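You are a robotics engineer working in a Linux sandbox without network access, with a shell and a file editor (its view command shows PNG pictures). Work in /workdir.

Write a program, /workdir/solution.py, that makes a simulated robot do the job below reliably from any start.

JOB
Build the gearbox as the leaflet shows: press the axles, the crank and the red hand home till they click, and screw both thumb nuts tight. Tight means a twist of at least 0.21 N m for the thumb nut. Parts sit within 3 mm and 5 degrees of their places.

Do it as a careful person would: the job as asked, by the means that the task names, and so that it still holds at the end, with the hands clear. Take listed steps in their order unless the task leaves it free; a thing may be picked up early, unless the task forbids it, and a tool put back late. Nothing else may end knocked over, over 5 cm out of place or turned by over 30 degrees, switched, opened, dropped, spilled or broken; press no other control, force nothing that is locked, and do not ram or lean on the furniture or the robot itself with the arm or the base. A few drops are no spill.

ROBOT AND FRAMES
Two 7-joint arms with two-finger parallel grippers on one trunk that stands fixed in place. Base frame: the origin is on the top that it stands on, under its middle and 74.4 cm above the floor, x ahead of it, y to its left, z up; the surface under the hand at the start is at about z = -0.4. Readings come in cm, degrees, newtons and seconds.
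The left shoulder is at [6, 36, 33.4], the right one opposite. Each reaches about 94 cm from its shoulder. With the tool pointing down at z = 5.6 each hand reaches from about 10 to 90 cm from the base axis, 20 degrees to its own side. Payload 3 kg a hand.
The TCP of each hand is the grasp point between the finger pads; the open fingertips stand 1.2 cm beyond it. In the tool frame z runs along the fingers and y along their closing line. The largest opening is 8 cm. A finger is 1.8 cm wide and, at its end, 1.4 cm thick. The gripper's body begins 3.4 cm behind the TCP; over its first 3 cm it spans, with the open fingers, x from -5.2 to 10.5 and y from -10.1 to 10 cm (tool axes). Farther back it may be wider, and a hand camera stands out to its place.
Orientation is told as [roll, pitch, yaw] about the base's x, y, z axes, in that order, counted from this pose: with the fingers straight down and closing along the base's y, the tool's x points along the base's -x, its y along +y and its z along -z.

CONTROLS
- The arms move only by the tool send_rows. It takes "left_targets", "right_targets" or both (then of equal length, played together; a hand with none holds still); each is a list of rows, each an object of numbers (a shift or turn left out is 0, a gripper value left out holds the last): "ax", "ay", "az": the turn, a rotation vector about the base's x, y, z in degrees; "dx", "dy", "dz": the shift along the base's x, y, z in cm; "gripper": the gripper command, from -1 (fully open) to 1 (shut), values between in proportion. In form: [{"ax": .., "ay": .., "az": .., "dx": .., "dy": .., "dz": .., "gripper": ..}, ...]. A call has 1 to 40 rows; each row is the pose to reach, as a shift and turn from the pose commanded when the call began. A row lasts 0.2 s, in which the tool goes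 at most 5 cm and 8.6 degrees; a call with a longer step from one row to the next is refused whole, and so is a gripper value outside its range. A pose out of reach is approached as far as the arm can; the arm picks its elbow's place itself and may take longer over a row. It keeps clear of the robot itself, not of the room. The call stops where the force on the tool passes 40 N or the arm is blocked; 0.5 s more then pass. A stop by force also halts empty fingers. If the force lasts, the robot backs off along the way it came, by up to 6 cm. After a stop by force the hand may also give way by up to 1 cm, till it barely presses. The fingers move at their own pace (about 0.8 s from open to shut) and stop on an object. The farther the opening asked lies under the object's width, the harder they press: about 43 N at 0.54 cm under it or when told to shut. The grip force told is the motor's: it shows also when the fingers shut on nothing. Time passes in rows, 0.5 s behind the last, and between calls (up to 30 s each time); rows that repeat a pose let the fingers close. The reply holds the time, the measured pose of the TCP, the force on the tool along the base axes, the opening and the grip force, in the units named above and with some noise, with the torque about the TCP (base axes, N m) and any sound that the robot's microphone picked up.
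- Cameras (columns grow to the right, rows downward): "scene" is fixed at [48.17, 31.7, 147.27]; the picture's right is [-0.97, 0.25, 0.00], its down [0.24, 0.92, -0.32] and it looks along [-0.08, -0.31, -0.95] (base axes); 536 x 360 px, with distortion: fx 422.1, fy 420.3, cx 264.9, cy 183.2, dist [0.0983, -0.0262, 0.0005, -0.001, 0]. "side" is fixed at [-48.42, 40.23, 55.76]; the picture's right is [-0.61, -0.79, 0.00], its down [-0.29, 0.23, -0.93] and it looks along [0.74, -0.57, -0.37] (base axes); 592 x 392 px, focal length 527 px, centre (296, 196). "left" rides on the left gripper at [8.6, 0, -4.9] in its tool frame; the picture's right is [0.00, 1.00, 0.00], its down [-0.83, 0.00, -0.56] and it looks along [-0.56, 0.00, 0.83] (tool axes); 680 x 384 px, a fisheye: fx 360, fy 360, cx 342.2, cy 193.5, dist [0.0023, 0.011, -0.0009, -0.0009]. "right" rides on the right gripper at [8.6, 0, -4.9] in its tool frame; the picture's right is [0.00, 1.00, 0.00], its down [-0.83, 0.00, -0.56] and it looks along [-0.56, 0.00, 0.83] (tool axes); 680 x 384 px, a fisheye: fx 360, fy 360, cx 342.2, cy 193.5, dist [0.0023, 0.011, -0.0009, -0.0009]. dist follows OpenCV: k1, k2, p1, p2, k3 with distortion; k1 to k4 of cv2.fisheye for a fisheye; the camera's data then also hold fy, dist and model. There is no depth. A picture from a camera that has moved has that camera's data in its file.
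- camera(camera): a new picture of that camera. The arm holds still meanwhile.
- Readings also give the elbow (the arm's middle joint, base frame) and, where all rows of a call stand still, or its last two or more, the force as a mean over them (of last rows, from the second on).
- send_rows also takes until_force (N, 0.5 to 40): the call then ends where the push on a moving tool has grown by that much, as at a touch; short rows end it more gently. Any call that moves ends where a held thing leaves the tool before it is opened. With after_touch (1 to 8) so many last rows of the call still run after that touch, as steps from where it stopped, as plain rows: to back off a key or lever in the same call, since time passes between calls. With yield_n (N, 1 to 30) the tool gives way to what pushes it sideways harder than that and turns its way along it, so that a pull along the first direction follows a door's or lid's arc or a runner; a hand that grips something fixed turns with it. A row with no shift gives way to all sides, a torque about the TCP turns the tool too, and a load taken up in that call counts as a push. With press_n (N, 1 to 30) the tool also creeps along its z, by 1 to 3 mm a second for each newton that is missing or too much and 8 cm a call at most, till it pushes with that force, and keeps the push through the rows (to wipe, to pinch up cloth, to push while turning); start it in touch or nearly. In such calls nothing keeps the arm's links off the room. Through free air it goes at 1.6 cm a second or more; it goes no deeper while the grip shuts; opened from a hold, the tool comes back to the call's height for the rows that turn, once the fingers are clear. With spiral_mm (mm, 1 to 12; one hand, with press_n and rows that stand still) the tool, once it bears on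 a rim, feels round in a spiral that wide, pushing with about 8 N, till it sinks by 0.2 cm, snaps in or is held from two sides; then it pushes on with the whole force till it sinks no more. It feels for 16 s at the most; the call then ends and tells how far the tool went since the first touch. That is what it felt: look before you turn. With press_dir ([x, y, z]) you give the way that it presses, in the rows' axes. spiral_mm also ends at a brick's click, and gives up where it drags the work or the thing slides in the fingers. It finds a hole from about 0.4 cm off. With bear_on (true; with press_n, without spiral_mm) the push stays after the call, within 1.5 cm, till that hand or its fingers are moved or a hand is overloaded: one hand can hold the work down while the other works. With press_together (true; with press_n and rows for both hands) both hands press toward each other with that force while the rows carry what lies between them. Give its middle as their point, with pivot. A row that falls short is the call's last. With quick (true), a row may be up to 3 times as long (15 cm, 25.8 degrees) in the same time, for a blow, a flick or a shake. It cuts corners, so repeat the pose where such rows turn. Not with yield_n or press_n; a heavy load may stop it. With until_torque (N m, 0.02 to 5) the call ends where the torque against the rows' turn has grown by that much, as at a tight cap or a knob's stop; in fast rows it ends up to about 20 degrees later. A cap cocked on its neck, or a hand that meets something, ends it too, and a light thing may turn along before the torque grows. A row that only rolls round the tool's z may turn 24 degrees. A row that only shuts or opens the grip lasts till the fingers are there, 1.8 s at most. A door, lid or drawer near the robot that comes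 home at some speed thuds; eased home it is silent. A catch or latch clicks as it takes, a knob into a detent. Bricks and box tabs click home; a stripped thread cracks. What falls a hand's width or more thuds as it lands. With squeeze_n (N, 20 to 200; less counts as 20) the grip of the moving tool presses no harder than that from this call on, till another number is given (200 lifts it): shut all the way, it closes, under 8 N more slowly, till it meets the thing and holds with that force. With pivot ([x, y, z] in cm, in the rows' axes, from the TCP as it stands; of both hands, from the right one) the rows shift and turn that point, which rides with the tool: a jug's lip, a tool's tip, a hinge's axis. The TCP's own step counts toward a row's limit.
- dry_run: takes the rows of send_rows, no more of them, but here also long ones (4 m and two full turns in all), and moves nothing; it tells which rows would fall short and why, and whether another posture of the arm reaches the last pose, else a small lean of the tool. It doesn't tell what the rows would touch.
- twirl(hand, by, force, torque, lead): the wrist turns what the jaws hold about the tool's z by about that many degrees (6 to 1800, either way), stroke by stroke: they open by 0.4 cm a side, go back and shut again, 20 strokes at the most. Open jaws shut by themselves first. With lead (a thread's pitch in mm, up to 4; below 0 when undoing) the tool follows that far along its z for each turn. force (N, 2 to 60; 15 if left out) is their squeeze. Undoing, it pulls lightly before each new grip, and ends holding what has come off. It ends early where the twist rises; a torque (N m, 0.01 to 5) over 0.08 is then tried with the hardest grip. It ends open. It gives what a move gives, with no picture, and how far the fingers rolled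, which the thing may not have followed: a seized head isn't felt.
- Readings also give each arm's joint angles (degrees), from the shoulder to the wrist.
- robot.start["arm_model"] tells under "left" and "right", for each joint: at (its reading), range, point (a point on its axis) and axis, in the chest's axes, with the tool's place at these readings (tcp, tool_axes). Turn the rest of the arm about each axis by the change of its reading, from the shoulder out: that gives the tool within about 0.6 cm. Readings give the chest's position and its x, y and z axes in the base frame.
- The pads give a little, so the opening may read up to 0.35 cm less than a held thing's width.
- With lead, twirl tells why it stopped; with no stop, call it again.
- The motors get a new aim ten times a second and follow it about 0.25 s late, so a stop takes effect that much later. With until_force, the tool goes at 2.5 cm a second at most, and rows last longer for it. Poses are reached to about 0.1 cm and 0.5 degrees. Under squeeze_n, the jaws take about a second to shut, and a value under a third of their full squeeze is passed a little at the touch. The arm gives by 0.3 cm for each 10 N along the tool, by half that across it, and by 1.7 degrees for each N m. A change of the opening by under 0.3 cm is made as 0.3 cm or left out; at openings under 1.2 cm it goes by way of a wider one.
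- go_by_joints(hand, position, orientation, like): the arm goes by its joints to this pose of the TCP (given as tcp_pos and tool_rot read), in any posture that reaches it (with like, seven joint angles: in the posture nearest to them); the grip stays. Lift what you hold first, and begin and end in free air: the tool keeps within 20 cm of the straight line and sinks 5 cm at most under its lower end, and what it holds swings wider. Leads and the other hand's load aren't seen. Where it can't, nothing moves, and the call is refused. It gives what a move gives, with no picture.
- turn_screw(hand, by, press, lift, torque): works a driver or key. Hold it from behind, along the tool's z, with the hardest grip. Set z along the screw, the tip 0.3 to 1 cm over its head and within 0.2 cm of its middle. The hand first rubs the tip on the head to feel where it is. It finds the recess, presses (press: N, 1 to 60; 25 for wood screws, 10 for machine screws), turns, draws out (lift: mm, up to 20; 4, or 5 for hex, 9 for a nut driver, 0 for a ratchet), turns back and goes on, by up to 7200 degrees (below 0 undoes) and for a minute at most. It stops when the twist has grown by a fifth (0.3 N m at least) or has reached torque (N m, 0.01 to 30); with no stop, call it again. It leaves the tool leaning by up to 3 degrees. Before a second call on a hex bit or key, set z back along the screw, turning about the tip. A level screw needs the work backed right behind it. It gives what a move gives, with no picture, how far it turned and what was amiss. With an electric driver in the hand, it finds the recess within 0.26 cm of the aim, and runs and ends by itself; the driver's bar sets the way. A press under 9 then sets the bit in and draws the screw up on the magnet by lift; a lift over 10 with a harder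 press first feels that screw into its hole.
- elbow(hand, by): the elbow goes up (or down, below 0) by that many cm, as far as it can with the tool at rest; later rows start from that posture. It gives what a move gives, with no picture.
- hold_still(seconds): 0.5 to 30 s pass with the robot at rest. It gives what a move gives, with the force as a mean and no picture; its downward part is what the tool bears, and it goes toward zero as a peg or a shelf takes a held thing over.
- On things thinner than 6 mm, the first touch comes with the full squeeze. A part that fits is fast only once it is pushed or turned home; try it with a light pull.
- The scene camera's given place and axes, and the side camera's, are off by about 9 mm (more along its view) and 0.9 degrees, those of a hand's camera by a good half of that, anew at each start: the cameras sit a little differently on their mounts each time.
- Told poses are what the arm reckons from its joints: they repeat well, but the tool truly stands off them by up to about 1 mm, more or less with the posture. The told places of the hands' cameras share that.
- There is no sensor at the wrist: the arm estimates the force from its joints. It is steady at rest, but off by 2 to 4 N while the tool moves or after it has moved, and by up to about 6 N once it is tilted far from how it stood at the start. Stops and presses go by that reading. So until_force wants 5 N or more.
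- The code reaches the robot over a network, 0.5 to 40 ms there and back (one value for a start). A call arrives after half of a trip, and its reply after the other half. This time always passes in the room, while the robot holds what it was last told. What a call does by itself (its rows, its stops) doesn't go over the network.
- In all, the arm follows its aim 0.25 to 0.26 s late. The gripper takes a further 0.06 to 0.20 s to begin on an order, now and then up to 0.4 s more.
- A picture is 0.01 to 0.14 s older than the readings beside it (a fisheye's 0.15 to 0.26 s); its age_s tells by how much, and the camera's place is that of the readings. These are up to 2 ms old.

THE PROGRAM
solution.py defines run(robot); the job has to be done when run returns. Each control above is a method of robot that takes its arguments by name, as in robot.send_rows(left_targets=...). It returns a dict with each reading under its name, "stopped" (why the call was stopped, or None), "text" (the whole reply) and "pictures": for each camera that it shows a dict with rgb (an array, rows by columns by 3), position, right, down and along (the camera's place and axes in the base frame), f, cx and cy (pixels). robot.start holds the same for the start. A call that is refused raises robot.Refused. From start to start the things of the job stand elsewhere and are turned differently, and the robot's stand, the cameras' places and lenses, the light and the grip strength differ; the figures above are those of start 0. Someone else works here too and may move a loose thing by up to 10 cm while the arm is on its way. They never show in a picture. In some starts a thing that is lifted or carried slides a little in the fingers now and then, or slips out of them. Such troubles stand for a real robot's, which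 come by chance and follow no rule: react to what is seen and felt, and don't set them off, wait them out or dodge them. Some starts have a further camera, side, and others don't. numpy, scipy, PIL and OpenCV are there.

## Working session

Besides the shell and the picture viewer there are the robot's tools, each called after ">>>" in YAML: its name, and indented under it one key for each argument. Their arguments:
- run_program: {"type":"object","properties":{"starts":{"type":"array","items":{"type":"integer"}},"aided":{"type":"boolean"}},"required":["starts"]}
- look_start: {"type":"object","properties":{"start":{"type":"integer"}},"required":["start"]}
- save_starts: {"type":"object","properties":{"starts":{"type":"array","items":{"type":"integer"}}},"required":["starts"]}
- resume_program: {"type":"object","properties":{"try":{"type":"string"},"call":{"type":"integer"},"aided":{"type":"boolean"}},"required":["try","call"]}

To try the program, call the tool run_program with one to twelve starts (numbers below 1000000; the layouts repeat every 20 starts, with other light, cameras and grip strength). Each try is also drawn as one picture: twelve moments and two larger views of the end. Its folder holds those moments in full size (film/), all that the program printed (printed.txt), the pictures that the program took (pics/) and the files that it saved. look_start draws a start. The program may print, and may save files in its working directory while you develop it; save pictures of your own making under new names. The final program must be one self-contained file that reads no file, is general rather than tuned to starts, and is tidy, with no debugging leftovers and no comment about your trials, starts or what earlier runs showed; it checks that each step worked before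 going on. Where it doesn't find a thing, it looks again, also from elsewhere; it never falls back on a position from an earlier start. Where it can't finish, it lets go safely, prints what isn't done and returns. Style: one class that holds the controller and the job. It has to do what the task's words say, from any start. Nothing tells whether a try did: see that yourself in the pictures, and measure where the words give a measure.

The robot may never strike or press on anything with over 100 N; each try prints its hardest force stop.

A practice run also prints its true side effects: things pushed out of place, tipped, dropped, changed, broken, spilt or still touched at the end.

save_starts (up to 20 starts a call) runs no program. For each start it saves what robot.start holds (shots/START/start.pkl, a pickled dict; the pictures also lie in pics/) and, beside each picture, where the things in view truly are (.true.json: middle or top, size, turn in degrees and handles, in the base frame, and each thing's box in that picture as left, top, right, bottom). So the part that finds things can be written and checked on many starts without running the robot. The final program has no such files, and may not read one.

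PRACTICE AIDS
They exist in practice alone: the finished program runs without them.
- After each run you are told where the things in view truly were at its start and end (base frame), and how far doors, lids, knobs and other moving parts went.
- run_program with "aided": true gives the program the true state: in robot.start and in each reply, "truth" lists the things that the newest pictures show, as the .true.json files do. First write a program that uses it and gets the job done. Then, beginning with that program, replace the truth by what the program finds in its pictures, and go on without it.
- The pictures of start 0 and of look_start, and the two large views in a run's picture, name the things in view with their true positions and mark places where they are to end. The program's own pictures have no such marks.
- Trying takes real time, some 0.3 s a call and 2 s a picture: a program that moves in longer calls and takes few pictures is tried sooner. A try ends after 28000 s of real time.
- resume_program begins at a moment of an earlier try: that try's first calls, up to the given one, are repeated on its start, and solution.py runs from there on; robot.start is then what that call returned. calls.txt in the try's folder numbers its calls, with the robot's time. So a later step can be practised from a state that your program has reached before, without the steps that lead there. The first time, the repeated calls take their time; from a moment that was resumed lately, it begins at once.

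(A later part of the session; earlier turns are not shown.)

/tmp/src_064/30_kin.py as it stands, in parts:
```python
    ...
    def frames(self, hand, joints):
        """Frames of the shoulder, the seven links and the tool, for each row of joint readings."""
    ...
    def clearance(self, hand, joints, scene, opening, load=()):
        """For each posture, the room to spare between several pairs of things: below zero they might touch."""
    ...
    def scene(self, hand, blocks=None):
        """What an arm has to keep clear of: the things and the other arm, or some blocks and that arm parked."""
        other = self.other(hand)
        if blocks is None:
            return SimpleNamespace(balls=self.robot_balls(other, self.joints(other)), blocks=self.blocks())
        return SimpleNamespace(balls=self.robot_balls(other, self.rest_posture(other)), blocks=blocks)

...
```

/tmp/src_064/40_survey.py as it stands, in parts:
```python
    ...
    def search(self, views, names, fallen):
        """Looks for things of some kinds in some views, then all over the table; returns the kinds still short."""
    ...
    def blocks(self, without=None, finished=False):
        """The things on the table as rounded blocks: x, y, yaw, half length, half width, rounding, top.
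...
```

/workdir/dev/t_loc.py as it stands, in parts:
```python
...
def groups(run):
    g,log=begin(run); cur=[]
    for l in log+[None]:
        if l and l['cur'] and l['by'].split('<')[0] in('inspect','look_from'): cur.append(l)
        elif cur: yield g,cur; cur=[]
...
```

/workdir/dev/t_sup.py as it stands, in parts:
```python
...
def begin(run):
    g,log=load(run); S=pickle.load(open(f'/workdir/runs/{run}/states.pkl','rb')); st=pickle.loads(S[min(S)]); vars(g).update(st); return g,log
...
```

```bash
cd /workdir && f=runs/066_start156/printed.txt; grep -v "^    #\|^part\|agree\|feel\|picked" $f | cut -c1-150 | head -120; n=$(grep -n "^STEP 9" $f | head -1 | cut -d: -f1); sed -n "$n,$((n+48))p" $f | cut -c1-260
```

```text
table -0.06
  pick bridge right [34.05  8.83 -0.04] tilt 41 w 3.2 cost 2.55 [ 68.  44.  -4.  91. -13.  83. -17.]
  put down bridge [38.   18.   -0.06] 1.0
  pick short collar right [11.31  2.02 -0.06] tilt -32 w 1.8 cost 2.67 [  63.   20.   15.  133.    4.   58. -167.]
  put down short collar [ 36.   -10.    -0.06] 1.0
STEP 0 # 137 axle -8.175 t 214.6 real 188 base [24.66  6.32 -0.07] -94.3
  pick axle left [22.   31.68  0.47] tilt 41 w 0.8 cost 1.94 [ 58. -16. -36. 165. -16.  70.   2.]
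The axle has clicked home.
STEP 1 # 160 axle -2.725 t 258.0 real 224 base [24.65  6.25 -0.06] -94.3
  pick axle left [20.01 43.51  0.47] tilt 41 w 0.8 cost 2.13 [ 11. -17. -41. 166. -12.  70.   9.]
The axle has clicked home.
STEP 2 # 181 axle 2.725 t 289.5 real 251 base [24.67  6.26 -0.06] -94.28
  pick axle right [21.34 35.62  0.47] tilt -41 w 0.8 cost 2.18 [  45.   62.   36.   63.    8.   73. -109.]
The axle has clicked home.
STEP 3 # 209 axle 8.175 t 338.4 real 294 base [24.72  6.33 -0.06] -94.32
  pick axle left [20.67 39.56  0.47] tilt 50 w 0.8 cost 2.07 [-16.  -5.   4. 161.  -1.  74.  -1.]
The axle has clicked home.
STEP 4 # 232 short collar -8.175 t 377.2 real 332 base [24.7   6.29 -0.06] -94.27
  pick short collar right [ 36.   -10.    -0.06] tilt 20 w 1.8 cost 0.47 [ 31.  15.   9. 140.   1.  45.   7.]
The short collar is in place.
STEP 5 # 256 short collar -2.725 t 415.7 real 365 base [24.66  6.34 -0.06] -94.38
  pick short collar left [  7.53 -13.27  -0.06] tilt 0 w 1.8 cost 0.74 [  88.   18.   -0.  138.    0.   24. -137.]
The short collar is in place.
STEP 6 # 282 medium collar 2.725 t 479.5 real 409 base [24.66  6.28 -0.06] -94.25
  pick medium collar right [  9.73 -23.14  -0.07] tilt 50 w 1.8 cost 2.24 [ 39.   5.  15. 166.  13.  59.   4.]
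The medium collar is in place.
STEP 7 # 306 tall collar 8.175 t 520.2 real 441 base [24.72  6.26 -0.06] -94.32
  pick tall collar right [16.62  4.33 -0.06] tilt 0 w 1.8 cost 1.3 [ 75.   7.   0. 153.  -0.  20.  90.]
The tall collar is in place.
STEP 8 # 328 pinion -8.175 t 555.1 real 471 base [24.67  6.34 -0.06] -94.3
  pick pinion right [41.09 -2.6  -0.07] tilt 0 w 1.8 cost 0.03 [ 44.  12.   0. 141.  -0.  28.  63.]
The pinion is in place.
STEP 9 # 355 white gear -2.725 t 597.8 real 519 base [24.62  6.34 -0.06] -94.32
  pick white gear left [ -0.97 -14.96  -0.07] tilt 0 w 2.1 cost 2.88 [  55.   23.   41.  133.  -28.   32. -195.]
Setback: the arm did not get there.
  pick white gear left [ -0.97 -14.96  -0.07] tilt 0 w 2.1 cost 3.53 [ 55.  23.  41. 133. -28.  32.  90.]
Setback: the arm did not get there.
  pick white gear left [ -0.97 -14.96  -0.07] tilt 0 w 2.1 cost 3.35 [ 64.  20.  32. 134. -21.  30.  70.]
Setback: the fingers missed the white gear.
  located white gear [ -1.06 -15.03  -0.07] -> [ -0.94 -15.16  -0.07] up 1.0 belief 0.89
  pick white gear left [ -0.94 -15.16  -0.07] tilt 0 w 2.1 cost 2.22 [  64.   21.   32.  133.  -21.   31. -110.]
Setback: the fingers missed the white gear.
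  located white gear [ -0.99 -15.32  -0.07] -> [ -1.02 -15.13  -0.07] up 1.0 belief 0.88
  pick white gear left [ -1.02 -15.13  -0.07] tilt 0 w 2.1 cost 2.55 [ 64.  20.  32. 134. -21.  31. -20.]
Setback: the arm did not get there.
  pick white gear left [ -1.02 -15.13  -0.07] tilt 0 w 2.1 cost 2.86 [ 64.  20.  32. 134. -21.  31.  40.]
Setback: the arm did not get there.
  pick white gear left [ -1.02 -15.13  -0.07] tilt 0 w 2.1 cost 3.45 [  64.   20.   32.  134.  -21.   31. -170.]
Setback: the fingers missed the white gear.
  located white gear [ -1.01 -15.18  -0.07] -> [ -1.05 -15.14  -0.07] up 1.0 belief 0.88
  pick white gear left [ -1.05 -15.14  -0.07] tilt 0 w 2.1 cost 3.62 [-116.  -21. -148.  133.  -21.   31.  -20.]
Setback: the arm did not get there.
  pick white gear left [ -1.05 -15.14  -0.07] tilt 0 w 2.1 cost 2.2 [ 64.  21.  32. 133. -21.  31.  70.]
Setback: the arm did not get there.
  pick white gear left [ -1.05 -15.14  -0.07] tilt 0 w 2.1 cost 2.2 [ 64.  21.  32. 133. -21.  31. -20.]
Setback: the fingers missed the white gear.
  located white gear [ -0.8  -15.14  -0.07] -> [ -0.94 -15.14  -0.07] up 1.0 belief 0.89
  pick white gear left [ -0.94 -15.14  -0.07] tilt 0 w 2.1 cost 2.22 [  64.   21.   32.  134.  -21.   31. -110.]
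Setback: the fingers missed the white gear.
  located white gear [ -0.96 -15.29  -0.07] -> [ -1.04 -15.14  -0.07] up 1.0 belief 0.88
  pick white gear left [ -1.04 -15.14  -0.07] tilt 0 w 2.1 cost 2.69 [  64.   21.   32.  133.  -21.   31. -155.]
Setback: the fingers missed the white gear.
  located white gear [ -1.   -15.23  -0.07] -> [ -1.02 -15.15  -0.07] up 1.0 belief 0.88
  pick white gear left [ -1.02 -15.15  -0.07] tilt 0 w 2.1 cost 2.7 [ 64.  21.  32. 133. -21.  31.  25.]
Setback: the arm did not get there.
  pick white gear left [ -1.02 -15.15  -0.07] tilt 0 w 2.1 cost 3.26 [  55.   23.   40.  133.  -29.   32. -195.]
Setback: the fingers missed the white gear.
  located white gear [ -0.98 -15.22  -0.07] -> [ -1.05 -15.14  -0.07] up 1.0 belief 0.88
  pick white gear left [ -1.05 -15.14  -0.07] tilt 0 w 2.1 cost 3.56 [ 55.  23.  40. 133. -29.  32. -75.]
Setback: the fingers missed the white gear.
  located white gear [ -0.84 -15.14  -0.07] -> [ -1.04 -15.12  -0.07] up 1.0 belief 0.88
  pick white gear left [ -1.04 -15.12  -0.07] tilt 0 w 2.1 cost 3.62 [-116.  -20. -148.  134.  -21.   31.  -20.]
Setback: the arm did not get there.
  pick white gear left [ -1.04 -15.12  -0.07] tilt 0 w 2.1 cost 2.2 [ 64.  20.  32. 134. -21.  31. -20.]
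Setback: the fingers missed the white gear.
  located white gear [ -0.81 -15.1   -0.07] -> [ -0.96 -15.12  -0.07] up 1.0 belief 0.88
  pick white gear left [ -0.96 -15.12  -0.07] tilt 0 w 2.1 cost 2.12 [ 64.  20.  32. 134. -21.  31.  70.]
Setback: the fingers missed the white gear.
  located white gear [ -1.06 -15.06  -0.07] -> [ -0.97 -15.15  -0.07] up 1.0 belief 0.89
  pick white gear left [ -0.97 -15.15  -0.07] tilt 0 w 2.1 cost 2.33 [  64.   21.   32.  133.  -21.   31. -110.]
Setback: the fingers missed the white gear.
  located white gear [ -1.05 -15.36  -0.07] -> [ -1.04 -15.14  -0.07] up 1.0 belief 0.87
  pick white gear left [ -1.04 -15.14  -0.07] tilt 0 w 2.1 cost 2.68 [ 64.  21.  32. 134. -21.  31.  25.]
Setback: the arm did not get there.
  pick white gear left [ -1.04 -15.14  -0.07] tilt 0 w 2.1 cost 2.69 [  64.   21.   32.  134.  -21.   31. -155.]
Setback: the arm did not get there.
  pick white gear left [ -1.04 -15.14  -0.07] tilt 0 w 2.1 cost 3.26 [  55.   23.   40.  133.  -29.   32. -195.]
Setback: the arm did not get there.
  pick white gear left [ -1.04 -15.14  -0.07] tilt 0 w 2.1 cost 3.62 [-116.  -21. -148.  134.  -21.   31.   70.]
Setback: the arm did not get there.
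  pick white gear left [ -1.04 -15.14  -0.07] tilt 0 w 2.1 cost 3.62 [-116.  -21. -148.  134.  -21.   31.  -20.]
Setback: the arm did not get there.
Stopped: too many tries at the white gear. Not done: white gear, blue gear, green gear, sleeve, sleeve, bridge, ring, nut, nut, crank, red hand.
END t 1902.3 real 1449
                                                                                                                                                      
STEP 9 # 355 white gear -2.725 t 597.8 real 519 base [24.62  6.34 -0.06] -94.32
  pick white gear left [ -0.97 -14.96  -0.07] tilt 0 w 2.1 cost 2.88 [  55.   23.   41.  133.  -28.   32. -195.]
    #356 l send  [25.58 52.43 69.25] [ 0.1  9.7 39.9] F [1.2 0.2 0.1] Tz -0.3 op 3.93 0.1   J [-38. -30.  -1.  90.  -0. 130.   1.] [24.7, 6.3, 5.3]
    #357 r go_b  [ 54.45 -23.57  44.75] [ 0.1  5.2 22.7] F [ 1.3  1.5 -0.1] Tz -0.16 op 0.0 17.2   J [ 13.  -8.   1. 110.  -0.  84.  -8.] [24.7, 6.3, 5.3]
    #358 r go_b  [ 25.55 -52.39  69.32] [ -0.1   9.9 -40.1] F [ 0.5  1.1 -0.5] Tz -0.25 op 0.0 17.5   J [-38. -30.  -1.  90.  -0. 130.   1.] [24.7, 6.3, 5.3]
    #359 l go_b  [46.66 34.45 47.66] [ -7.7  31.  -66.5] F [-0.9 -1.1 -1.5] Tz 0.04 op 3.93 0.1   J [-10. -13.  21. 111. -17. 105. -57.] [24.7, 6.3, 5.3]
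    #360 l go_b  [35.55  6.09 23.9 ] [-42.3   5.6 168.8] F [-1.9 -1.6 -0.4] Tz -0.16 op 3.93 0.0   J [  17.    3.   42.  131.  -33.   80. -114.] [24.7, 6.3, 5.3]
    #360 REFUSED go_by_joints it found no way there; nothing moved
    #361 l send  [ 14.31 -12.16  19.44] [-31.8  -6.7  86.3] F [ 0.4 -0.3  1.2] Tz -0.06 op 3.93 0.1   J [  32.   10.   58.  134.  -51.   58. -151.] [24.7, 6.3, 5.3]
    #362 l send  [ 11.18 -13.16  19.17] [-30.5  -7.2  77.7] F [ 0.9 -0.5  0.5] Tz -0.11 op 3.93 0.1   J [  16.   29.   81.  133.  -67.   70. -147.] [24.7, 6.3, 5.3]
    #363 l send  [ -0.52 -14.9   11.03] [-0.8 -1.1 48.4] F [0.1 0.  0.9] Tz -0.03 op 3.93 0.0   J [  19.   76.   83.  128.  -83.   77. -166.] [24.7, 6.3, 5.3]
    #364 l send  [ -0.5  -14.9   11.04] [-0.8 -1.1 48.5] F [ 0.3 -0.2  0.6] Tz -0.04 op 3.93 0.1  {'left hand out of reach, approached as far as the arm can': "row 1 (row 1: the arm would meet the robot's body; short by 0.3 cm and 1.0 degrees)"} J [  19.   76.
    #365 l go_b  [ 11.28 -13.1   19.21] [-30.6  -6.9  77.8] F [-0.6  0.6  1.2] Tz -0.12 op 3.93 0.0   J [  16.   28.   80.  133.  -66.   69. -147.] [24.7, 6.3, 5.3]
    #366 l go_b  [43.51  4.65 23.55] [-27.6  12.9 161.1] F [-1.5 -0.8 -0.3] Tz -0.4 op 3.93 0.0   J [ -11.    1.   60.  134.  -38.   56. -122.] [24.7, 6.3, 5.3]
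    #367 l go_b  [50.95 38.44 47.56] [  1.7  29.3 -64.4] F [-0.5 -1.1 -0.9] Tz -0.12 op 3.93 0.0   J [-27. -14.  31. 112. -19.  93. -61.] [24.7, 6.3, 5.3]
    #368 l go_b  [25.53 52.44 69.32] [ 0.  10.1 40.1] F [ 0.7 -0.8  0.2] Tz -0.03 op 3.93 0.0   J [-39. -30.  -1.  90.  -0. 130.   1.] [24.7, 6.3, 5.3]
Setback: the arm did not get there.
  pick white gear left [ -0.97 -14.96  -0.07] tilt 0 w 2.1 cost 3.53 [ 55.  23.  41. 133. -28.  32.  90.]
    #369 l go_b  [45.15 27.71 47.58] [21.1 -2.3 18.5] F [-1.7 -0.1 -1.5] Tz -0.24 op 3.93 0.2   J [  3. -23.  15. 120. -13.  92.  36.] [24.7, 6.3, 5.3]
    #370 l go_b  [22.68  1.02 23.34] [ 23.7 -17.6 -23.3] F [-1.   0.3  0.3] Tz -0.13 op 3.93 0.1   J [ 46. -16.  29. 151. -25.  54.  71.] [24.7, 6.3, 5.3]
    #370 REFUSED go_by_joints it found no way there; nothing moved
    #371 l send  [  6.01 -12.44  13.25] [  6.   -6.1 -27.7] F [ 1.7 -0.3 -0.6] Tz -0.17 op 3.93 0.1  {'left hand out of reach, approached as far as the arm can': "row 32 (row 32: the arm would meet the robot's body; short by 0.7 cm and 1.0 degrees)"} J [ 26.  
    #372 l go_b  [22.67  1.09 23.25] [ 23.7 -17.7 -23.3] F [-0.8 -0.5  0.3] Tz -0.26 op 3.93 0.0   J [ 46. -16.  30. 151. -25.  54.  71.] [24.7, 6.3, 5.3]
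    #373 l go_b  [45.19 27.93 47.55] [21.1 -2.2 18.2] F [-0.9 -2.3  1.2] Tz -0.03 op 3.93 0.1   J [  3. -23.  15. 120. -13.  92.  35.] [24.7, 6.3, 5.3]
    #374 l go_b  [25.57 52.43 69.31] [ 0.   9.9 40.1] F [-0.4 -1.5  1. ] Tz -0.07 op 3.93 0.0   J [-38. -30.  -1.  90.  -0. 130.   1.] [24.7, 6.3, 5.3]
Setback: the arm did not get there.
  pick white gear left [ -0.97 -14.96  -0.07] tilt 0 w 2.1 cost 3.35 [ 64.  20.  32. 134. -21.  30.  70.]
    #375 l go_b  [54.61 30.69 43.98] [ 28.6  23.1 -37.2] F [ 0.2 -0.7 -1.3] Tz 0.06 op 3.93 0.0   J [ -6.  -9.  24. 115. -31.  85. -20.] [24.7, 6.3, 5.3]
    #376 l go_b  [22.1  -9.85 14.84] [   8.5   26.1 -163.9] F [ 0.2 -0.1  0.2] Tz -0.01 op 3.93 0.0   J [ 25.  12.  50. 140. -62.  40. -41.] [24.7, 6.3, 5.3]
    #376 REFUSED go_by_joints it found no way there; nothing moved
    #377 l send  [  9.99 -13.56  12.66] [  12.     1.3 -101.9] F [-0.5  0.1  1.8] Tz -0.23 op 3.93 0.1   J [ 37.  19.  49. 136. -46.  38.  20.] [24.7, 6.3, 5.3]
    #378 l send  [ -0.84 -14.96  10.67] [  0.3  -0.2 -43.5] F [-0.4 -1.8 -0.2] Tz 0.01 op 3.93 0.1   J [ 19.  80.  84. 128. -86.  79. 102.] [24.7, 6.3, 5.3]
    #380 look ([-0.9, -15.1, 2.0], 85.0, 0, [-0.1, 4.2])
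  agree pick 0.8
    #381 l send {'until_force': 20} [ -0.83 -14.96  10.67] [  0.3  -0.2 -43.6] F [-0.5 -1.7 -0.2] Tz 0.01 op 3.93 0.0  {'left hand out of reach, approached as far as the arm can': "row 1 (row 1: the arm would meet the robot's body; short by 2.0 cm and 0.0 degr
    #382 l send  [ -0.83 -14.96  10.67] [  0.3  -0.2 -43.5] F [-0.4 -1.9 -0.1] Tz 0.04 op 3.93 0.1   J [ 19.  80.  84. 128. -86.  79. 102.] [24.7, 6.3, 5.3]
    #383 l send  [ -0.83 -14.96  10.67] [  0.3  -0.2 -43.6] F [-0.5 -1.8 -0.1] Tz 0.03 op 3.93 0.0  {'left hand out of reach, approached as far as the arm can': "row 1 (row 1: the arm would meet the robot's body; short by 1.3 cm and 0.0 degrees)"} J [ 19.  80.
    #384 l send  [ -0.83 -14.96  10.67] [  0.3  -0.2 -43.6] F [-0.4 -1.9 -0.1] Tz 0.02 op 3.93 0.1   J [ 19.  80.  84. 128. -86.  79. 102.] [24.7, 6.3, 5.3]
Setback: the fingers missed the white gear.
    #385 l send  [ -0.84 -14.96  10.71] [  0.3  -0.2 -43.6] F [ 0.  -1.9 -0.4] Tz -0.01 op 8.01 0.1   J [ 19.  80.  84. 128. -86.  79. 102.] [24.7, 6.3, 5.3]
    #386 l go_b  [24.6  -8.67 36.18] [  33.5   10.2 -134.2] F [-0.6 -0.9  1.3] Tz -0.33 op 8.01 0.0   J [-21.  72. 119. 141. -92.  96. -14.] [24.7, 6.3, 5.3]
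    #387 l go_b  [40.84  7.48 22.04] [   8.5   41.8 -102.2] F [-0.8  0.5  0.5] Tz -0.28 op 8.01 0.0   J [-26.  42.  88. 128. -66. 101. -12.] [24.7, 6.3, 5.3]
    #388 l go_b  [49.22 31.27 29.04] [ 25.2  58.1 -35.7] F [-1.   0.3 -2.8] Tz -0.11 op 8.01 0.1   J [-28.  19.  56. 116. -45. 112.  -8.] [24.7, 6.3, 5.3]
    #389 l go_b  [25.55 52.42 69.3 ] [-0.1  9.9 40. ] F [1.8 1.4 0.1] Tz -0.27 op 8.01 0.1   J [-38. -30.  -1.  90.  -0. 130.   1.] [24.7, 6.3, 5.3]
    #390 l go_b  [50.78 21.89 43.47] [  6.1  21.5 -71.7] F [-1.7 -0.4 -0.1] Tz -0.1 op 8.01 0.0   J [ 18. -11.   7. 115. -19.  86. -45.] [24.7, 6.3, 5.3]
    #390 REFUSED go_by_joints it found no way there; nothing moved
    #391 l send  [35.72 -3.46 26.66] [  -5.6   25.9 -147.8] F [ 0.7 -0.3  0.8] Tz -0.16 op 8.01 0.1   J [ 36.  -0.  25. 129. -29.  62. -69.] [24.7, 6.3, 5.3]
    #392 l send  [ 9.67 -9.48 13.45] [-15.7  17.2 147.1] F [0.6 0.2 1.1] Tz -0.07 op 8.01 0.0   J [ 21.  26.  71. 138. -60.  58. -75.] [24.7, 6.3, 5.3]
    #393 l send  [  2.89 -16.43  15.94] [  0.   -0.1 160. ] F [ 0.1 -0.7 -2.1] Tz -0.04 op 8.01 0.0   J [ 21.  38.  73. 129. -50.  51. -73.] [24.7, 6.3, 5.3]
```

```bash
cd /workdir && f=runs/066_start156/printed.txt; python3 - <<'E'
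import re
L=open('/workdir/runs/066_start156/printed.txt').read().split('\n')
last=None
for i,l in enumerate(L):
    m=re.search(r'\] \[([-\d.]+), ([-\d.]+), ([-\d.]+)\]$',l)
    if m and ' J [' in l:
        c=tuple(map(float,m.groups()))
        if last and max(abs(a-b) for a,b in zip(c,last))>.25:
            for k in L[i-3:i+1]: print(re.sub(r"\{'left hand out of reach.*?row (\d+) \(",r'{(',k)[:240])
            print()
        last=c
E
grep -c REFUSED $f; grep -h "REFUSED" runs/0[3-6]*/printed.txt | sed 's/.*REFUSED//' | sort | uniq -c | sort -rn | head; grep -n "MAST" -r src dev/*.py | head
```

```text
    #499 l send  [  9.37 -14.31  13.41] [  8.4  -6.6 -43.4] F [ 0.3 -0.6  0.4] Tz -0.1 op 3.93 0.1   J [ 49.  16.  38. 134. -34.  39.  71.] [24.7, 6.3, 5.3]
    #500 l send  [ -0.11 -15.15  10.87] [  0.6  -0.5 -42.9] F [ 0.3 -0.6 -0.4] Tz -0.06 op 3.93 0.0  {(row 11: the arm would meet the robot's body; short by 1.0 cm and 1.0 degrees)"} J [ 22.  60.  77. 128. -73.  63.  99.] [24.7, 6.3, 5.3]
    #501 l go_b  [24.18 -7.62 10.06] [ 33.5 -11.4 -49.5] F [-7.6 -3.7 -1. ] Tz -0.47 op 4.08 3.0   J [ 29.  26.  48. 133. -66.  62.  80.] [24.8, 6.3, 5.3]
    #502 l go_b  [43.07  3.91 30.52] [ 50.1 -22.5 -42.1] F [0.4 0.2 1.3] Tz -0.09 op 3.93 0.0   J [ 28.  -7.  28. 138. -60.  62.  61.] [27.8, 7.0, 5.3]

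38
    364  go_by_joints it found no way there; nothing moved
src/30_kin.py:174:        other, mast = ((balls[:, :3], balls[:, 3]) for balls in (scene.balls, self.MAST))
src/30_kin.py:235:        fixed = np.vstack([scene.balls + (0, 0, 0, 1.8), self.MAST])
src/10_head.py:52:    MAST = np.array(
dev/t_body.py:20:        R.append((run,int(m[1]),h,"robot's body" in l,'out of reach' in l,g.drum_gap(t,tr)[0],g.ball_gap(t,tr,a[:,k<=2],ar[k<=2])[0]-1.6,g.ball_gap(a[:,k>=5],ar[k>=5],a[:,k<=2],ar[k<=2])[0]-2,g.ball_gap(t,tr,g.MAST[:,:3],g.MAST[:,3])[0]+.3,J,T))
dev/t_dry.py:11:    print(P[k][:3,3].round(1),round(g.heading(-P[k][:3,0])),(m[2] if m else 'free')[-12:],'mast %.1f %.1f'%(gap(t,g.MAST),gap(a,g.MAST)) if abs(P[0][0,3]-30)>1 else 'link0 %.1f %.1f rest %.1f %.1f'%(gap(t,ob[:2]),gap(a,ob[:2]),gap(t,ob[2:]),gap(a,ob[2:])))
```

```bash
cd /workdir && python3 - <<'E'
import re,glob
for f in sorted(glob.glob('runs/0[2-6]*/printed.txt')):
    L=open(f).read().split('\n')
    seen=0
    for i,l in enumerate(L):
        m=re.match(r'  pick (.*?) (left|right) \[(.*?)\] tilt',l)
        if m:
            p=list(map(float,m[3].split()))
            if p[0]<4 and abs(p[1])<25 and seen<4:
                nxt=next((k for k in L[i+1:] if k.startswith(('  picked','Setback'))),'')
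                seen+=1
                print(f.split('/')[1],l[7:130],'=>',nxt[:40])
E
cat dev/t_dry.py dev/t_body.py; cat dev/patch.py; cat dev/resume.txt
```

```text
039_start18 axle left [-31.42 -12.96   0.28] tilt -20 w 0.8 cost 0.89 [ 132.   42.   -4.   93.   -2.   65. -192.] => Setback: the arm did not get there.
039_start18 axle right [-31.42 -12.96   0.28] tilt -20 w 0.8 cost 2.02 [-137.   36.  -62.  142.   27.   35.  100.] => Setback: the axle is not where it was.
039_start35 short collar right [  1.52 -19.63  -0.88] tilt 41 w 1.8 cost 2.9 [160.   5. -39. 166. -12.  50.  -8.] => Setback: the arm did not get there.
039_start35 short collar right [  1.52 -19.63  -0.88] tilt 41 w 1.8 cost 3.22 [  4.   6.  76. 170.  22.  46.  13.] =>   picked: op 1.67 held [-0.92  0.    1.3
042_start15 short collar left [ 0.85 -9.56 -0.76] tilt 50 w 1.8 cost 3.73 [ 36.  43.  43. 122.  13.  58.  44.] =>   picked: op 1.65 held [-1.07  0.    1.2
042_start15 short collar left [  3.59 -10.94  -0.76] tilt 32 w 1.8 cost 2.4 [ 40.  32.  42. 129.   7.  46.  49.] =>   picked: op 1.65 held [-0.7  -0.    1.4
042_start16 white gear left [  3.55 -20.43  -0.83] tilt -20 w 2.1 cost 1.5 [ 59.  25.  30. 138.  -5.   4. -31.] =>   picked: op 1.95 held [1.29 0.   3.75]
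048_start31 medium collar left [-10.61 -11.13  -0.18] tilt 32 w 1.8 cost 2.54 [149.  33. -31. 119.  -9.  55. -42.] => Setback: the arm did not get there.
048_start31 medium collar left [-10.61 -11.13  -0.18] tilt 32 w 1.8 cost 3.46 [-26. -39. 141. 113.   5.  62. -40.] => Setback: the arm did not get there.
048_start31 medium collar left [-10.61 -11.13  -0.18] tilt -32 w 1.8 cost 3.32 [  63.   57.   62.  105.  -54.   90. -169.] => Setback: the arm did not get there.
048_start31 medium collar left [-10.61 -11.13  -0.18] tilt 32 w 1.8 cost 3.54 [154.  39. -39. 113.   5.  62. -40.] => Setback: the arm did not get there.
049_start31 medium collar left [-10.61 -11.13  -0.18] tilt 32 w 1.8 cost 2.54 [149.  33. -31. 119.  -9.  55. -42.] =>   picked: op 1.73 held [-0.99  0.    1.9
049_start31 medium collar left [-10.82 -11.16  -0.18] tilt -32 w 1.8 cost 3.31 [  63.   58.   62.  104.  -54.   90. -169.] => Setback: the arm did not get there.
049_start31 medium collar left [-10.82 -11.16  -0.18] tilt 32 w 1.8 cost 2.58 [149.  33. -31. 119.  -9.  55. -42.] =>   picked: op 1.73 held [-0.99  0.    1.9
049_start31 sleeve left [ -0.22 -14.43  -0.19] tilt 20 w 2.2 cost 2.24 [ 36.  26.  53. 136.  -1.  29.  87.] =>   picked: op 2.09 held [-1.64  0.    5.0
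050_start55 short collar left [ 0.92 -9.64 -0.41] tilt 50 w 1.8 cost 3.69 [ 48.  40.  34. 116.  14.  66.  37.] =>   picked: op 1.71 held [-1.09 -0.    1.2
050_start56 white gear left [  3.75 -20.31  -0.84] tilt -20 w 2.1 cost 1.46 [ 63.  24.  25. 138.  -5.   2. -25.] =>   picked: op 1.93 held [1.27 0.   3.79]
053_start114 green gear left [  0.96 -14.43  -0.74] tilt 32 w 1.8 cost 2.79 [ 30.  37.  54. 131.   2.  36.  70.] =>   picked: op 1.72 held [-1.83  0.    3.2
059_start1071 medium collar left [-10.26 -11.17  -0.16] tilt 32 w 1.8 cost 2.61 [149.  33. -32. 119.  -9.  54. -43.] =>   picked: op 1.73 held [-0.99 -0.    1.9
059_start1071 sleeve left [  0.01 -14.49  -0.17] tilt 32 w 2.2 cost 2.72 [ 25.  35.  60. 133.   2.  35.  76.] =>   picked: op 2.11 held [-2.66  0.    4.6
059_start1071 nut right [-12.03   6.54  -0.16] tilt 32 w 3.0 cost 3.11 [144.  25. -21. 128. -22.  50. -36.] =>   picked: op 2.94 held [-0.83  0.    1.6
059_start71 medium collar right [-10.15 -18.27  -0.9 ] tilt 20 w 1.8 cost 0.89 [109.  -4.  21. 169.  16.  34.   8.] =>   picked: op 1.74 held [-0.59 -0.    1.9
059_start71 sleeve left [  0.21 -21.64  -0.91] tilt -20 w 2.2 cost 2.33 [ 69.  23.  23. 136. -16.   4.  -7.] =>   picked: op 2.09 held [1.64 0.   4.99]
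059_start71 nut right [-15.74   9.73  -0.9 ] tilt 20 w 3.0 cost 1.5 [149.  29. -28. 125.  -3.  43. -47.] =>   picked: op 2.93 held [-0.52 -0.    1.7
066_start156 white gear left [ -0.97 -14.96  -0.07] tilt 0 w 2.1 cost 2.88 [  55.   23.   41.  133.  -28.   32. -195.] => Setback: the arm did not get there.
066_start156 white gear left [ -0.97 -14.96  -0.07] tilt 0 w 2.1 cost 3.53 [ 55.  23.  41. 133. -28.  32.  90.] => Setback: the arm did not get there.
066_start156 white gear left [ -0.97 -14.96  -0.07] tilt 0 w 2.1 cost 3.35 [ 64.  20.  32. 134. -21.  30.  70.] => Setback: the fingers missed the white ge
066_start156 white gear left [ -0.94 -15.16  -0.07] tilt 0 w 2.1 cost 2.22 [  64.   21.   32.  133.  -21.   31. -110.] => Setback: the fingers missed the white ge
from why import *
import re
g,log=load('030_start22'); g.walls=np.array([[1,0,-500.]]); g.margin[:]=99
for h,P,J,JO,r in pickle.load(open('/workdir/runs/030_start22/dry.pkl','rb')):
    m=re.search(r'\(row (\d+): ([^;]*)',r['text']); k=int(m[1])-2 if m else 39; k=max(k,0)
    j=J
    for p in P[:k+1]:
        n=g.nearest_posture(h,p,j); j=n if n is not None else j
    fr=g.frames(h,j); a=g.arm_balls(fr); t=g.tool_balls(np.array([P[k]]),4.); ob=g.robot_balls(g.other(h),JO)
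    gap=lambda x,B: g.ball_gap(*x,B[:,:3],B[:,3])[0]
    print(P[k][:3,3].round(1),round(g.heading(-P[k][:3,0])),(m[2] if m else 'free')[-12:],'mast %.1f %.1f'%(gap(t,g.MAST),gap(a,g.MAST)) if abs(P[0][0,3]-30)>1 else 'link0 %.1f %.1f rest %.1f %.1f'%(gap(t,ob[:2]),gap(a,ob[:2]),gap(t,ob[2:]),gap(a,ob[2:])))
from t_sup import *
R=[]
for f in sorted(glob.glob('/workdir/runs/039*/printed.txt')+glob.glob('/workdir/runs/04[0-36]*/printed.txt')):
    run=f.split('/')[-2]
    try: start,log=pickle.load(open(f'/workdir/runs/{run}/log.pkl','rb'))
    except Exception: continue
    rb=Rb(); rb.start=start; g=GearboxBuilder(rb); L={l['n']:l for l in log}; J=None
    for l in open(f):
        m=re.match(r'    #(\d+) look',l)
        if m and int(m[1]) in L: h=L[int(m[1])]['hand']; J=L[int(m[1])]['joints'][h]; continue
        m=re.match(r'    #(\d+) (.) (\w+) [^[]*\[(.*?)\] \[(.*?)\]',l)
        if not m: continue
        if m[3]!='send' or J is None or m[2]!=h[0]: J=None; continue
        T=g.pose(np.array(m[4].split(),float),*np.array(m[5].split(),float)[::-1])@g.DOWN
        P=g.postures(h,T)[0]; P=P[g.slack(h,P).min(1)>-1]
        if not len(P): J=None; continue
        K=P[np.abs(P-J).sum(1).argmin()]
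        if np.abs(K-J).max()>25: J=None; continue
        J=K; fr=g.frames(h,J); a,ar=g.arm_balls(fr); t,tr=g.tool_balls(fr[:,-1],float(re.search(r' op (\S+)',l)[1])); k=g.ARM[:,0]
        R.append((run,int(m[1]),h,"robot's body" in l,'out of reach' in l,g.drum_gap(t,tr)[0],g.ball_gap(t,tr,a[:,k<=2],ar[k<=2])[0]-1.6,g.ball_gap(a[:,k>=5],ar[k>=5],a[:,k<=2],ar[k<=2])[0]-2,g.ball_gap(t,tr,g.MAST[:,:3],g.MAST[:,3])[0]+.3,J,T))
pickle.dump(R,open('/workdir/data/body.pkl','wb'))
seen=set()
for bad in (True,False):
  for r in R:
    key=(r[2],bad,*(r[10][:3,3]/4).round(),*(r[9]/25).round())
    if r[3]==bad and (bad or not r[4] and min(r[6:8])<1.0) and key not in seen: seen.add(key); print(r[0][:3]+r[0][9:].rjust(4),r[1],r[2][0],'BAD' if bad else 'ok',np.round(r[5:9],1),r[9].round(),r[10][:3,3].round())
pass
050_start51 149 165
```

```bash
cd /workdir && sed -n 1,30p dev/t_sup.py | cut -c1-250; sed -n 1,25p dev/why.py | cut -c1-250; cat dev/t_drag9.py | cut -c1-250
```

```text
from replay import *
def restore(g,l):
    g.seating=l['seating']; g.table=l['table']; g.parts=[]
    for n,p,s in l['parts']: q=g.part(n,p,1); q.seat=s; g.parts.append(q)
    g.base=([q for q in g.parts if q.name=='base']+[None])[0]
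def begin(run):
    g,log=load(run); S=pickle.load(open(f'/workdir/runs/{run}/states.pkl','rb')); st=pickle.loads(S[min(S)]); vars(g).update(st); return g,log
if __name__=='__main__':
  g,log=begin(sys.argv[1])
  for l in log:
    if l['by'].startswith('sight_base') and l['n']<int(sys.argv[2]):
        restore(g,l); v=mk(g,l); B=g.base.pose; sh=g.shape(g.base.kind,B); t=time.time()
        if l['held'] is not None: sh['cover']=sh.get('cover',[])+[g.apply(np.linalg.inv(B)@l['tool']@l['held'],s) for s in g.solids(g.kinds[l['cur']].shape)]
        sp=(0.3,0.3,0.1,0,0,0.7); P0=g.fit([v],g.base.kind.shape,B,sp,(6,3,2)); P=g.fit([v],sh,B,sp,(6,3,2)); t=time.time()-t
        def tr(d):
            Q=P@g.pose(d); return g.support(v,sh,g.fit([v],sh,Q,sp,(6,3,2)))
        print(l['n'],l['cur'],l['held'] is not None,g.difference(P,P0)[[0,1,5]].round(2),round(g.support(v,sh,P),2),np.round([tr(d) for d in ((1,0,0),(-2,0,0),(5.45,0,0),(0,1,0),(0,-3,0))],2),f'{t:.1f}s')
from replay import *
def parts_of(g,hand,joints,scene,opening):
    self=g
    frames = self.frames(hand, joints)
    arm, arm_radii = self.arm_balls(frames)
    tool, tool_radii = self.tool_balls(frames[:, -1], opening)
    link = self.ARM[:, 0]
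    trunk, outer, wrist = link <= 2, link >= 3, link >= 5
    fixed = scene.balls[:, :3], scene.balls[:, 3]
    return np.array([self.room_gap(tool, tool_radii, scene.blocks) - 0.2,self.room_gap(arm[:, outer], arm_radii[outer], scene.blocks) - 1.5,self.ball_gap(tool, tool_radii, arm[:, trunk], arm_radii[trunk]) - 1.6,self.ball_gap(arm[:, wrist], arm_radii[
N=['tool-room','arm-room','tool-trunk','wrist-trunk','tool-fixed','arm-fixed']
def why(g,hand,option,scene,opening):
    c,r=g.tool_balls(np.array(option.way),opening); a=g.room_gap(c,r,scene.blocks).min(); b=g.room_gap(c,r,()).min()
    if a<.2: return ('room' if b<.2 else 'things'),a
    for w in option.way[::-1]:
        J,sw=g.postures(hand,w); ok=(g.slack(hand,J).min(1)>1.5)&(J[:,3]>38)&(abs(J[:,4])<110)
        if not ok.any(): return 'noIK',0
        cl=parts_of(g,hand,J[ok],scene,opening); k=cl.min(1).argmax()
        if cl[k].min()<0: return N[cl[k].argmin()],cl[k].min()
    return 'ok',-abs(sw[ok][cl.min(1)>0]).min()
def tally(g,h,opts,scene,op):
    d={}
    for o in opts:
        k,v=why(g,h,o,scene,op); d.setdefault(k,[]).append(v)
    return ' '.join(f'{k}x{len(v)}({max(v):.1f})' for k,v in d.items())
from t_drag7 import *
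if __name__=='__main__':
    for o in Pool(2).imap(test,[('062_start131',178,at,s) for at in ((13.43,28.03),(13.3,28),(13.19,28.05),(13.0,28.3)) for s in (0,1)]+[('062_start131',100,(8.29,18.86),0),('062_start131',100,(8.15,19.0),1)]): print(o.split('\n')[0]+'\n'+'\n'.join(o
```

```bash
cd /workdir; cat dev/replay.py | cut -c1-220; sed -n 1,14p dev/t_drag7.py | cut -c1-250; cat > dev/t_mast.py <<'E'
from t_sup import *
g,log=begin('066_start156')
good=[[36,43,43,122,13,58,44],[40,32,42,129,7,46,49],[59,25,30,138,-5,4,-31],[149,33,-31,119,-9,55,-42],[36,26,53,136,-1,29,87],[48,40,34,116,14,66,37],[30,37,54,131,2,36,70],[25,35,60,133,2,35,76],[69,23,23,136,-16,4,-7],[88,18,0,138,0,24,-137]]
bad=[[55,23,41,133,-28,32,90],[64,20,32,134,-21,30,70],[63,57,62,105,-54,90,-169]]
edge=[[32,10,58,134,-51,58,-151],[16,29,81,133,-67,70,-147],[19,76,83,128,-83,77,-166],[37,19,49,136,-46,38,20],[19,80,84,128,-86,79,102],[21,26,71,138,-60,58,-75],[21,38,73,129,-50,51,-73],[49,16,38,134,-34,39,71],[22,60,77,128,-73,63,99]]
for nm,S in (('good',good),('bad',bad),('edge',edge)):
    for j in S:
        f=g.frames('left',np.array(j,float))[0]
        print(nm,j,'elbow',f[4,:3,3].round(),'wrist',f[5,:3,3].round(1),'l7',f[7,:3,3].round(1),'tcp',f[8,:3,3].round(1),g.clearance('left',np.array(j,float),g.scene('left',g.blocks()),4)[0,3:].round(1))
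E
cd dev && OMP_NUM_THREADS=1 python3 t_mast.py
```

```text
from off import *
import os,json
from PIL import Image
def load(run,cls=None):
    start,log=pickle.load(open(f'/workdir/runs/{run}/log.pkl','rb'))
    rb=Rb(); rb.start=start; g=(cls or GearboxBuilder)(rb)
    pics=sorted((f for f in glob.glob(f'/workdir/runs/{run}/pics/*.png') if not os.path.basename(f).startswith('000')),key=lambda f:int(os.path.basename(f).split('_')[0]))
    assert len(pics)>=len(log),(len(pics),len(log))
    for l,f in zip(log,pics[len(pics)-len(log):]): l['file']=f
    return g,log
def mk(g,l):
    p=dict(l['pic']); p['rgb']=np.array(Image.open(l['file']).convert('RGB'))
    return g.view(l['hand'],p,l['tool'],l['opening'])
def state(run,n=None):
    g,log=load(run); S=pickle.load(open(f'/workdir/runs/{run}/states.pkl','rb')); n=n or min(S)
    st=pickle.loads(S[n]); k=st.pop('left'); vars(g).update(st); g.steps=g.steps[-k:]
    for p in g.parts: p.kind=g.kinds[p.name]
    g.state=dict(g.state); g.widen_room(g.free)
    for h in g.HANDS: g.state[h+'_joint angles']=g.rest_posture(h)
    return g,log
SURV=sorted(os.path.basename(d) for d in glob.glob('/workdir/runs/02[78]_start*'))
TN={'gearbox base':'base','short brass collar':'short collar','medium brass collar':'medium collar','tall brass collar':'tall collar','input pinion':'pinion','output gear':'green gear','pillar sleeve':'sleeve','wooden br
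def tname(t): return TN.get(t['name']) or ('white gear' if t['size'][2]>4 else 'blue gear')
def truth(log): return [(tname(t),np.array(t['centre']),t) for t in {(t['name'],round(t['centre'][0]),round(t['centre'][1])):t for l in log for t in l['truth'] or []}.values()]
def report(g,T):
    out=[]
    for name,c,t in T:
        d=min([g.apart(p.pose[:3,3],c) for p in g.parts if p.name==name]+[99])
        if d>.45: out.append(f'{name}@{c[:2].round()} {d:.1f}')
    out+=[f'lack {n}' for n in ('nut','crank','red hand','holder') if g.lacking(n)]
    return out,[f'{p.name} {p.belief:.2f}' for p in g.parts if p.belief<.5 and p.name!='axle']
def layout(run):
    g,log=state(run)
    g.parts=[r for r in pickle.load(open('/workdir/data/id.pkl','rb')) if r[0]==run][0][1]
    g.parts=[g.part(p.name,p.pose,p.belief) for p in g.parts]
    g.base=[p for p in g.parts if p.name=='base'][0]
    g.steps=[SimpleNamespace(name=n,x=x,entry=e,home=h,how=w) for n,x,e,h,w in g.STEPS]
    return g
from t_sup import *
from multiprocessing import Pool
def setup(run,n):
    g,log=begin(run); restore(g,[l for l in log if l['n']>=n][0]); g.state=dict(g.state)
    for h in g.HANDS: g.state[h+'_joint angles']=g.rest_posture(h)
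    return g,log
def test(a):
    run,n,at,seed=a; g,log=setup(run,n); g.random=np.random.default_rng(seed)
    part=min(g.loose('short collar'),key=lambda p:g.apart(p.pose[:3,3],at)); part.pose[:2,3]=at
    t=time.time(); b=g.blocks(part); out=[]; W=g.ways_out(part,b); g.ways_out=lambda *a:W
    out.append(' '.join(f'{c:.1f}{s[-1][:2].round().astype(int)}' for c,s in W[:20]))
    for d in g.drags(part)[:6]:
        ang=Rotation.from_matrix((d.way[0]@g.DOWN)[:3,:3]).as_euler('yxz',degrees=True)
        off=(g.apply(d.way[2],np.r_[np.sign(ang[:2])*(-.8,-5.2),1.2])-part.pose[:3,3])[:2]
good [36, 43, 43, 122, 13, 58, 44] elbow [24. 16. 52.] wrist [ 17.5 -10.4  24.2] l7 [ 18.6 -17.6  19.3] tcp [  4.1 -10.9   6.1] [29.8 20.   2.4  4.7  1.6  7.9]
good [40, 32, 42, 129, 7, 46, 49] elbow [19. 18. 57.] wrist [13.9 -8.4 28.1] l7 [ 15.3 -16.5  25. ] tcp [  5.5 -11.6   7.5] [30.4 18.9  2.2  0.6  1.9  8.4]
good [59, 25, 30, 138, -5, 4, -31] elbow [13. 17. 59.] wrist [ 6.9 -4.4 26.5] l7 [  7.2 -12.8  29. ] tcp [  3.4 -18.7   9.5] [34.5 17.6  2.9  4.   4.6  1.7]
good [149, 33, -31, 119, -9, 55, -42] elbow [-12.  20.  56.] wrist [-19.5  -6.9  28.9] l7 [-23.6 -13.8  25.4] tcp [-12.7 -11.2   7.9] [30.7 21.7  9.  13.6  2.   0.6]
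good [36, 26, 53, 136, -1, 29, 87] elbow [17. 20. 60.] wrist [ 8.2 -5.9 31.3] l7 [  8.6 -14.7  31.2] tcp [  1.5 -14.7  11.7] [28.9 17.8  1.   0.9  2.5  4.3]
good [48, 40, 34, 116, 14, 66, 37] elbow [20. 14. 53.] wrist [ 16.  -13.8  25.7] l7 [ 16.7 -20.8  20.4] tcp [  3.9 -11.9   6.8] [32.1 21.1  0.3  0.8  3.5  9.8]
good [30, 37, 54, 131, 2, 36, 70] elbow [22. 19. 56.] wrist [12.7 -7.7 28.4] l7 [ 13.9 -16.2  26.8] tcp [  3.1 -14.6   9.3] [30.8 18.7  0.2  0.3  1.8  8.6]
good [25, 35, 60, 133, 2, 35, 76] elbow [22. 20. 57.] wrist [12.2 -7.  30.7] l7 [ 13.4 -15.6  29.6] tcp [  2.5 -14.9  12. ] [29.1 18.3  0.4  0.5  3.1  8.2]
good [69, 23, 23, 136, -16, 4, -7] elbow [10. 17. 60.] wrist [ 4.9 -5.6 27.6] l7 [  2.8 -13.6  30.6] tcp [  0.2 -20.2  11.2] [35.  18.6  1.9  4.3  5.4  0.9]
good [88, 18, 0, 138, 0, 24, -137] elbow [ 7. 18. 61.] wrist [ 7.4 -4.7 29.2] l7 [  7.7 -13.5  29.2] tcp [  7.7 -13.5   8.5] [32.8 17.3  4.5  2.3  5.4  2.8]
bad [55, 23, 41, 133, -28, 32, 90] elbow [12. 18. 60.] wrist [ 2.7 -7.3 31.5] l7 [ -1.4 -15.1  31.6] tcp [ -1.5 -15.2  10.9] [31.8 19.9  5.1  3.5  3.5  1.1]
bad [64, 20, 32, 134, -21, 30, 70] elbow [10. 18. 61.] wrist [ 2.4 -6.8 31.5] l7 [ -1.  -14.9  31.6] tcp [ -1.1 -15.1  10.9] [33.6 19.3  6.5  3.5  4.5  0.4]
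bad [63, 57, 62, 105, -54, 90, -169] elbow [13.  7. 47.] wrist [-14.5 -16.   30.8] l7 [-21.1 -19.6  26.2] tcp [-12.8 -12.5   8.7] [35.8 25.8  6.7  5.5  6.7  0.6]
edge [32, 10, 58, 134, -51, 58, -151] elbow [11. 25. 64.] wrist [ 7.3 -6.4 40.2] l7 [  3.2 -13.5  37.1] tcp [ 14.4 -12.2  19.7] [30.7 20.6  1.6  3.4  7.5  5.6]
edge [16, 29, 81, 133, -67, 70, -147] elbow [20. 24. 60.] wrist [ 5.4 -6.9 40.2] l7 [ -0.2 -12.8  36.8] tcp [ 10.6 -13.   19.2] [29.5 21.2  3.2  4.7  5.5  4.2]
edge [19, 76, 83, 128, -83, 77, -166] elbow [33. 18. 40.] wrist [ 6.4 -9.9 31.7] l7 [ -0.8 -14.9  31.6] tcp [ -0.5 -14.7  10.9] [31.2 22.5  3.1 -0.7  3.7  5.4]
edge [37, 19, 49, 136, -46, 38, 20] elbow [15. 22. 61.] wrist [10.2 -5.8 33.8] l7 [  5.6 -13.2  33. ] tcp [ 10.  -13.7  12.8] [28.7 20.   5.4  3.5  5.2  6.6]
edge [19, 80, 84, 128, -86, 79, 102] elbow [33. 18. 38.] wrist [ 6.1 -9.9 31.4] l7 [ -1.2 -14.8  31.4] tcp [ -1.2 -14.9  10.7] [29.9 22.5  6.6 -0.7  4.3  5.1]
edge [21, 26, 71, 138, -60, 58, -75] elbow [18. 23. 61.] wrist [ 6.9 -4.9 35.4] l7 [  1.1 -10.9  32.5] tcp [ 9.2 -9.5 13.5] [24.  20.   6.6  5.2  4.4  3. ]
edge [21, 38, 73, 129, -50, 51, -73] elbow [23. 21. 57.] wrist [ 8.4 -9.3 36.5] l7 [  3.2 -16.3  36.4] tcp [  3.3 -16.2  15.7] [28.6 21.6  1.4  0.6  6.5  7.3]
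edge [49, 16, 38, 134, -34, 39, 71] elbow [12. 21. 62.] wrist [ 9.3 -6.8 34.8] l7 [  5.9 -14.9  33.9] tcp [  9.7 -14.4  13.6] [32.4 19.9  3.   1.8  4.5  6.4]
edge [22, 60, 77, 128, -73, 63, 99] elbow [29. 18. 48.] wrist [ 6.3 -9.9 32.1] l7 [ -0.7 -15.2  32. ] tcp [ -0.4 -15.4  11.3] [30.3 22.4  6.  -0.6  5.1  5.4]
```

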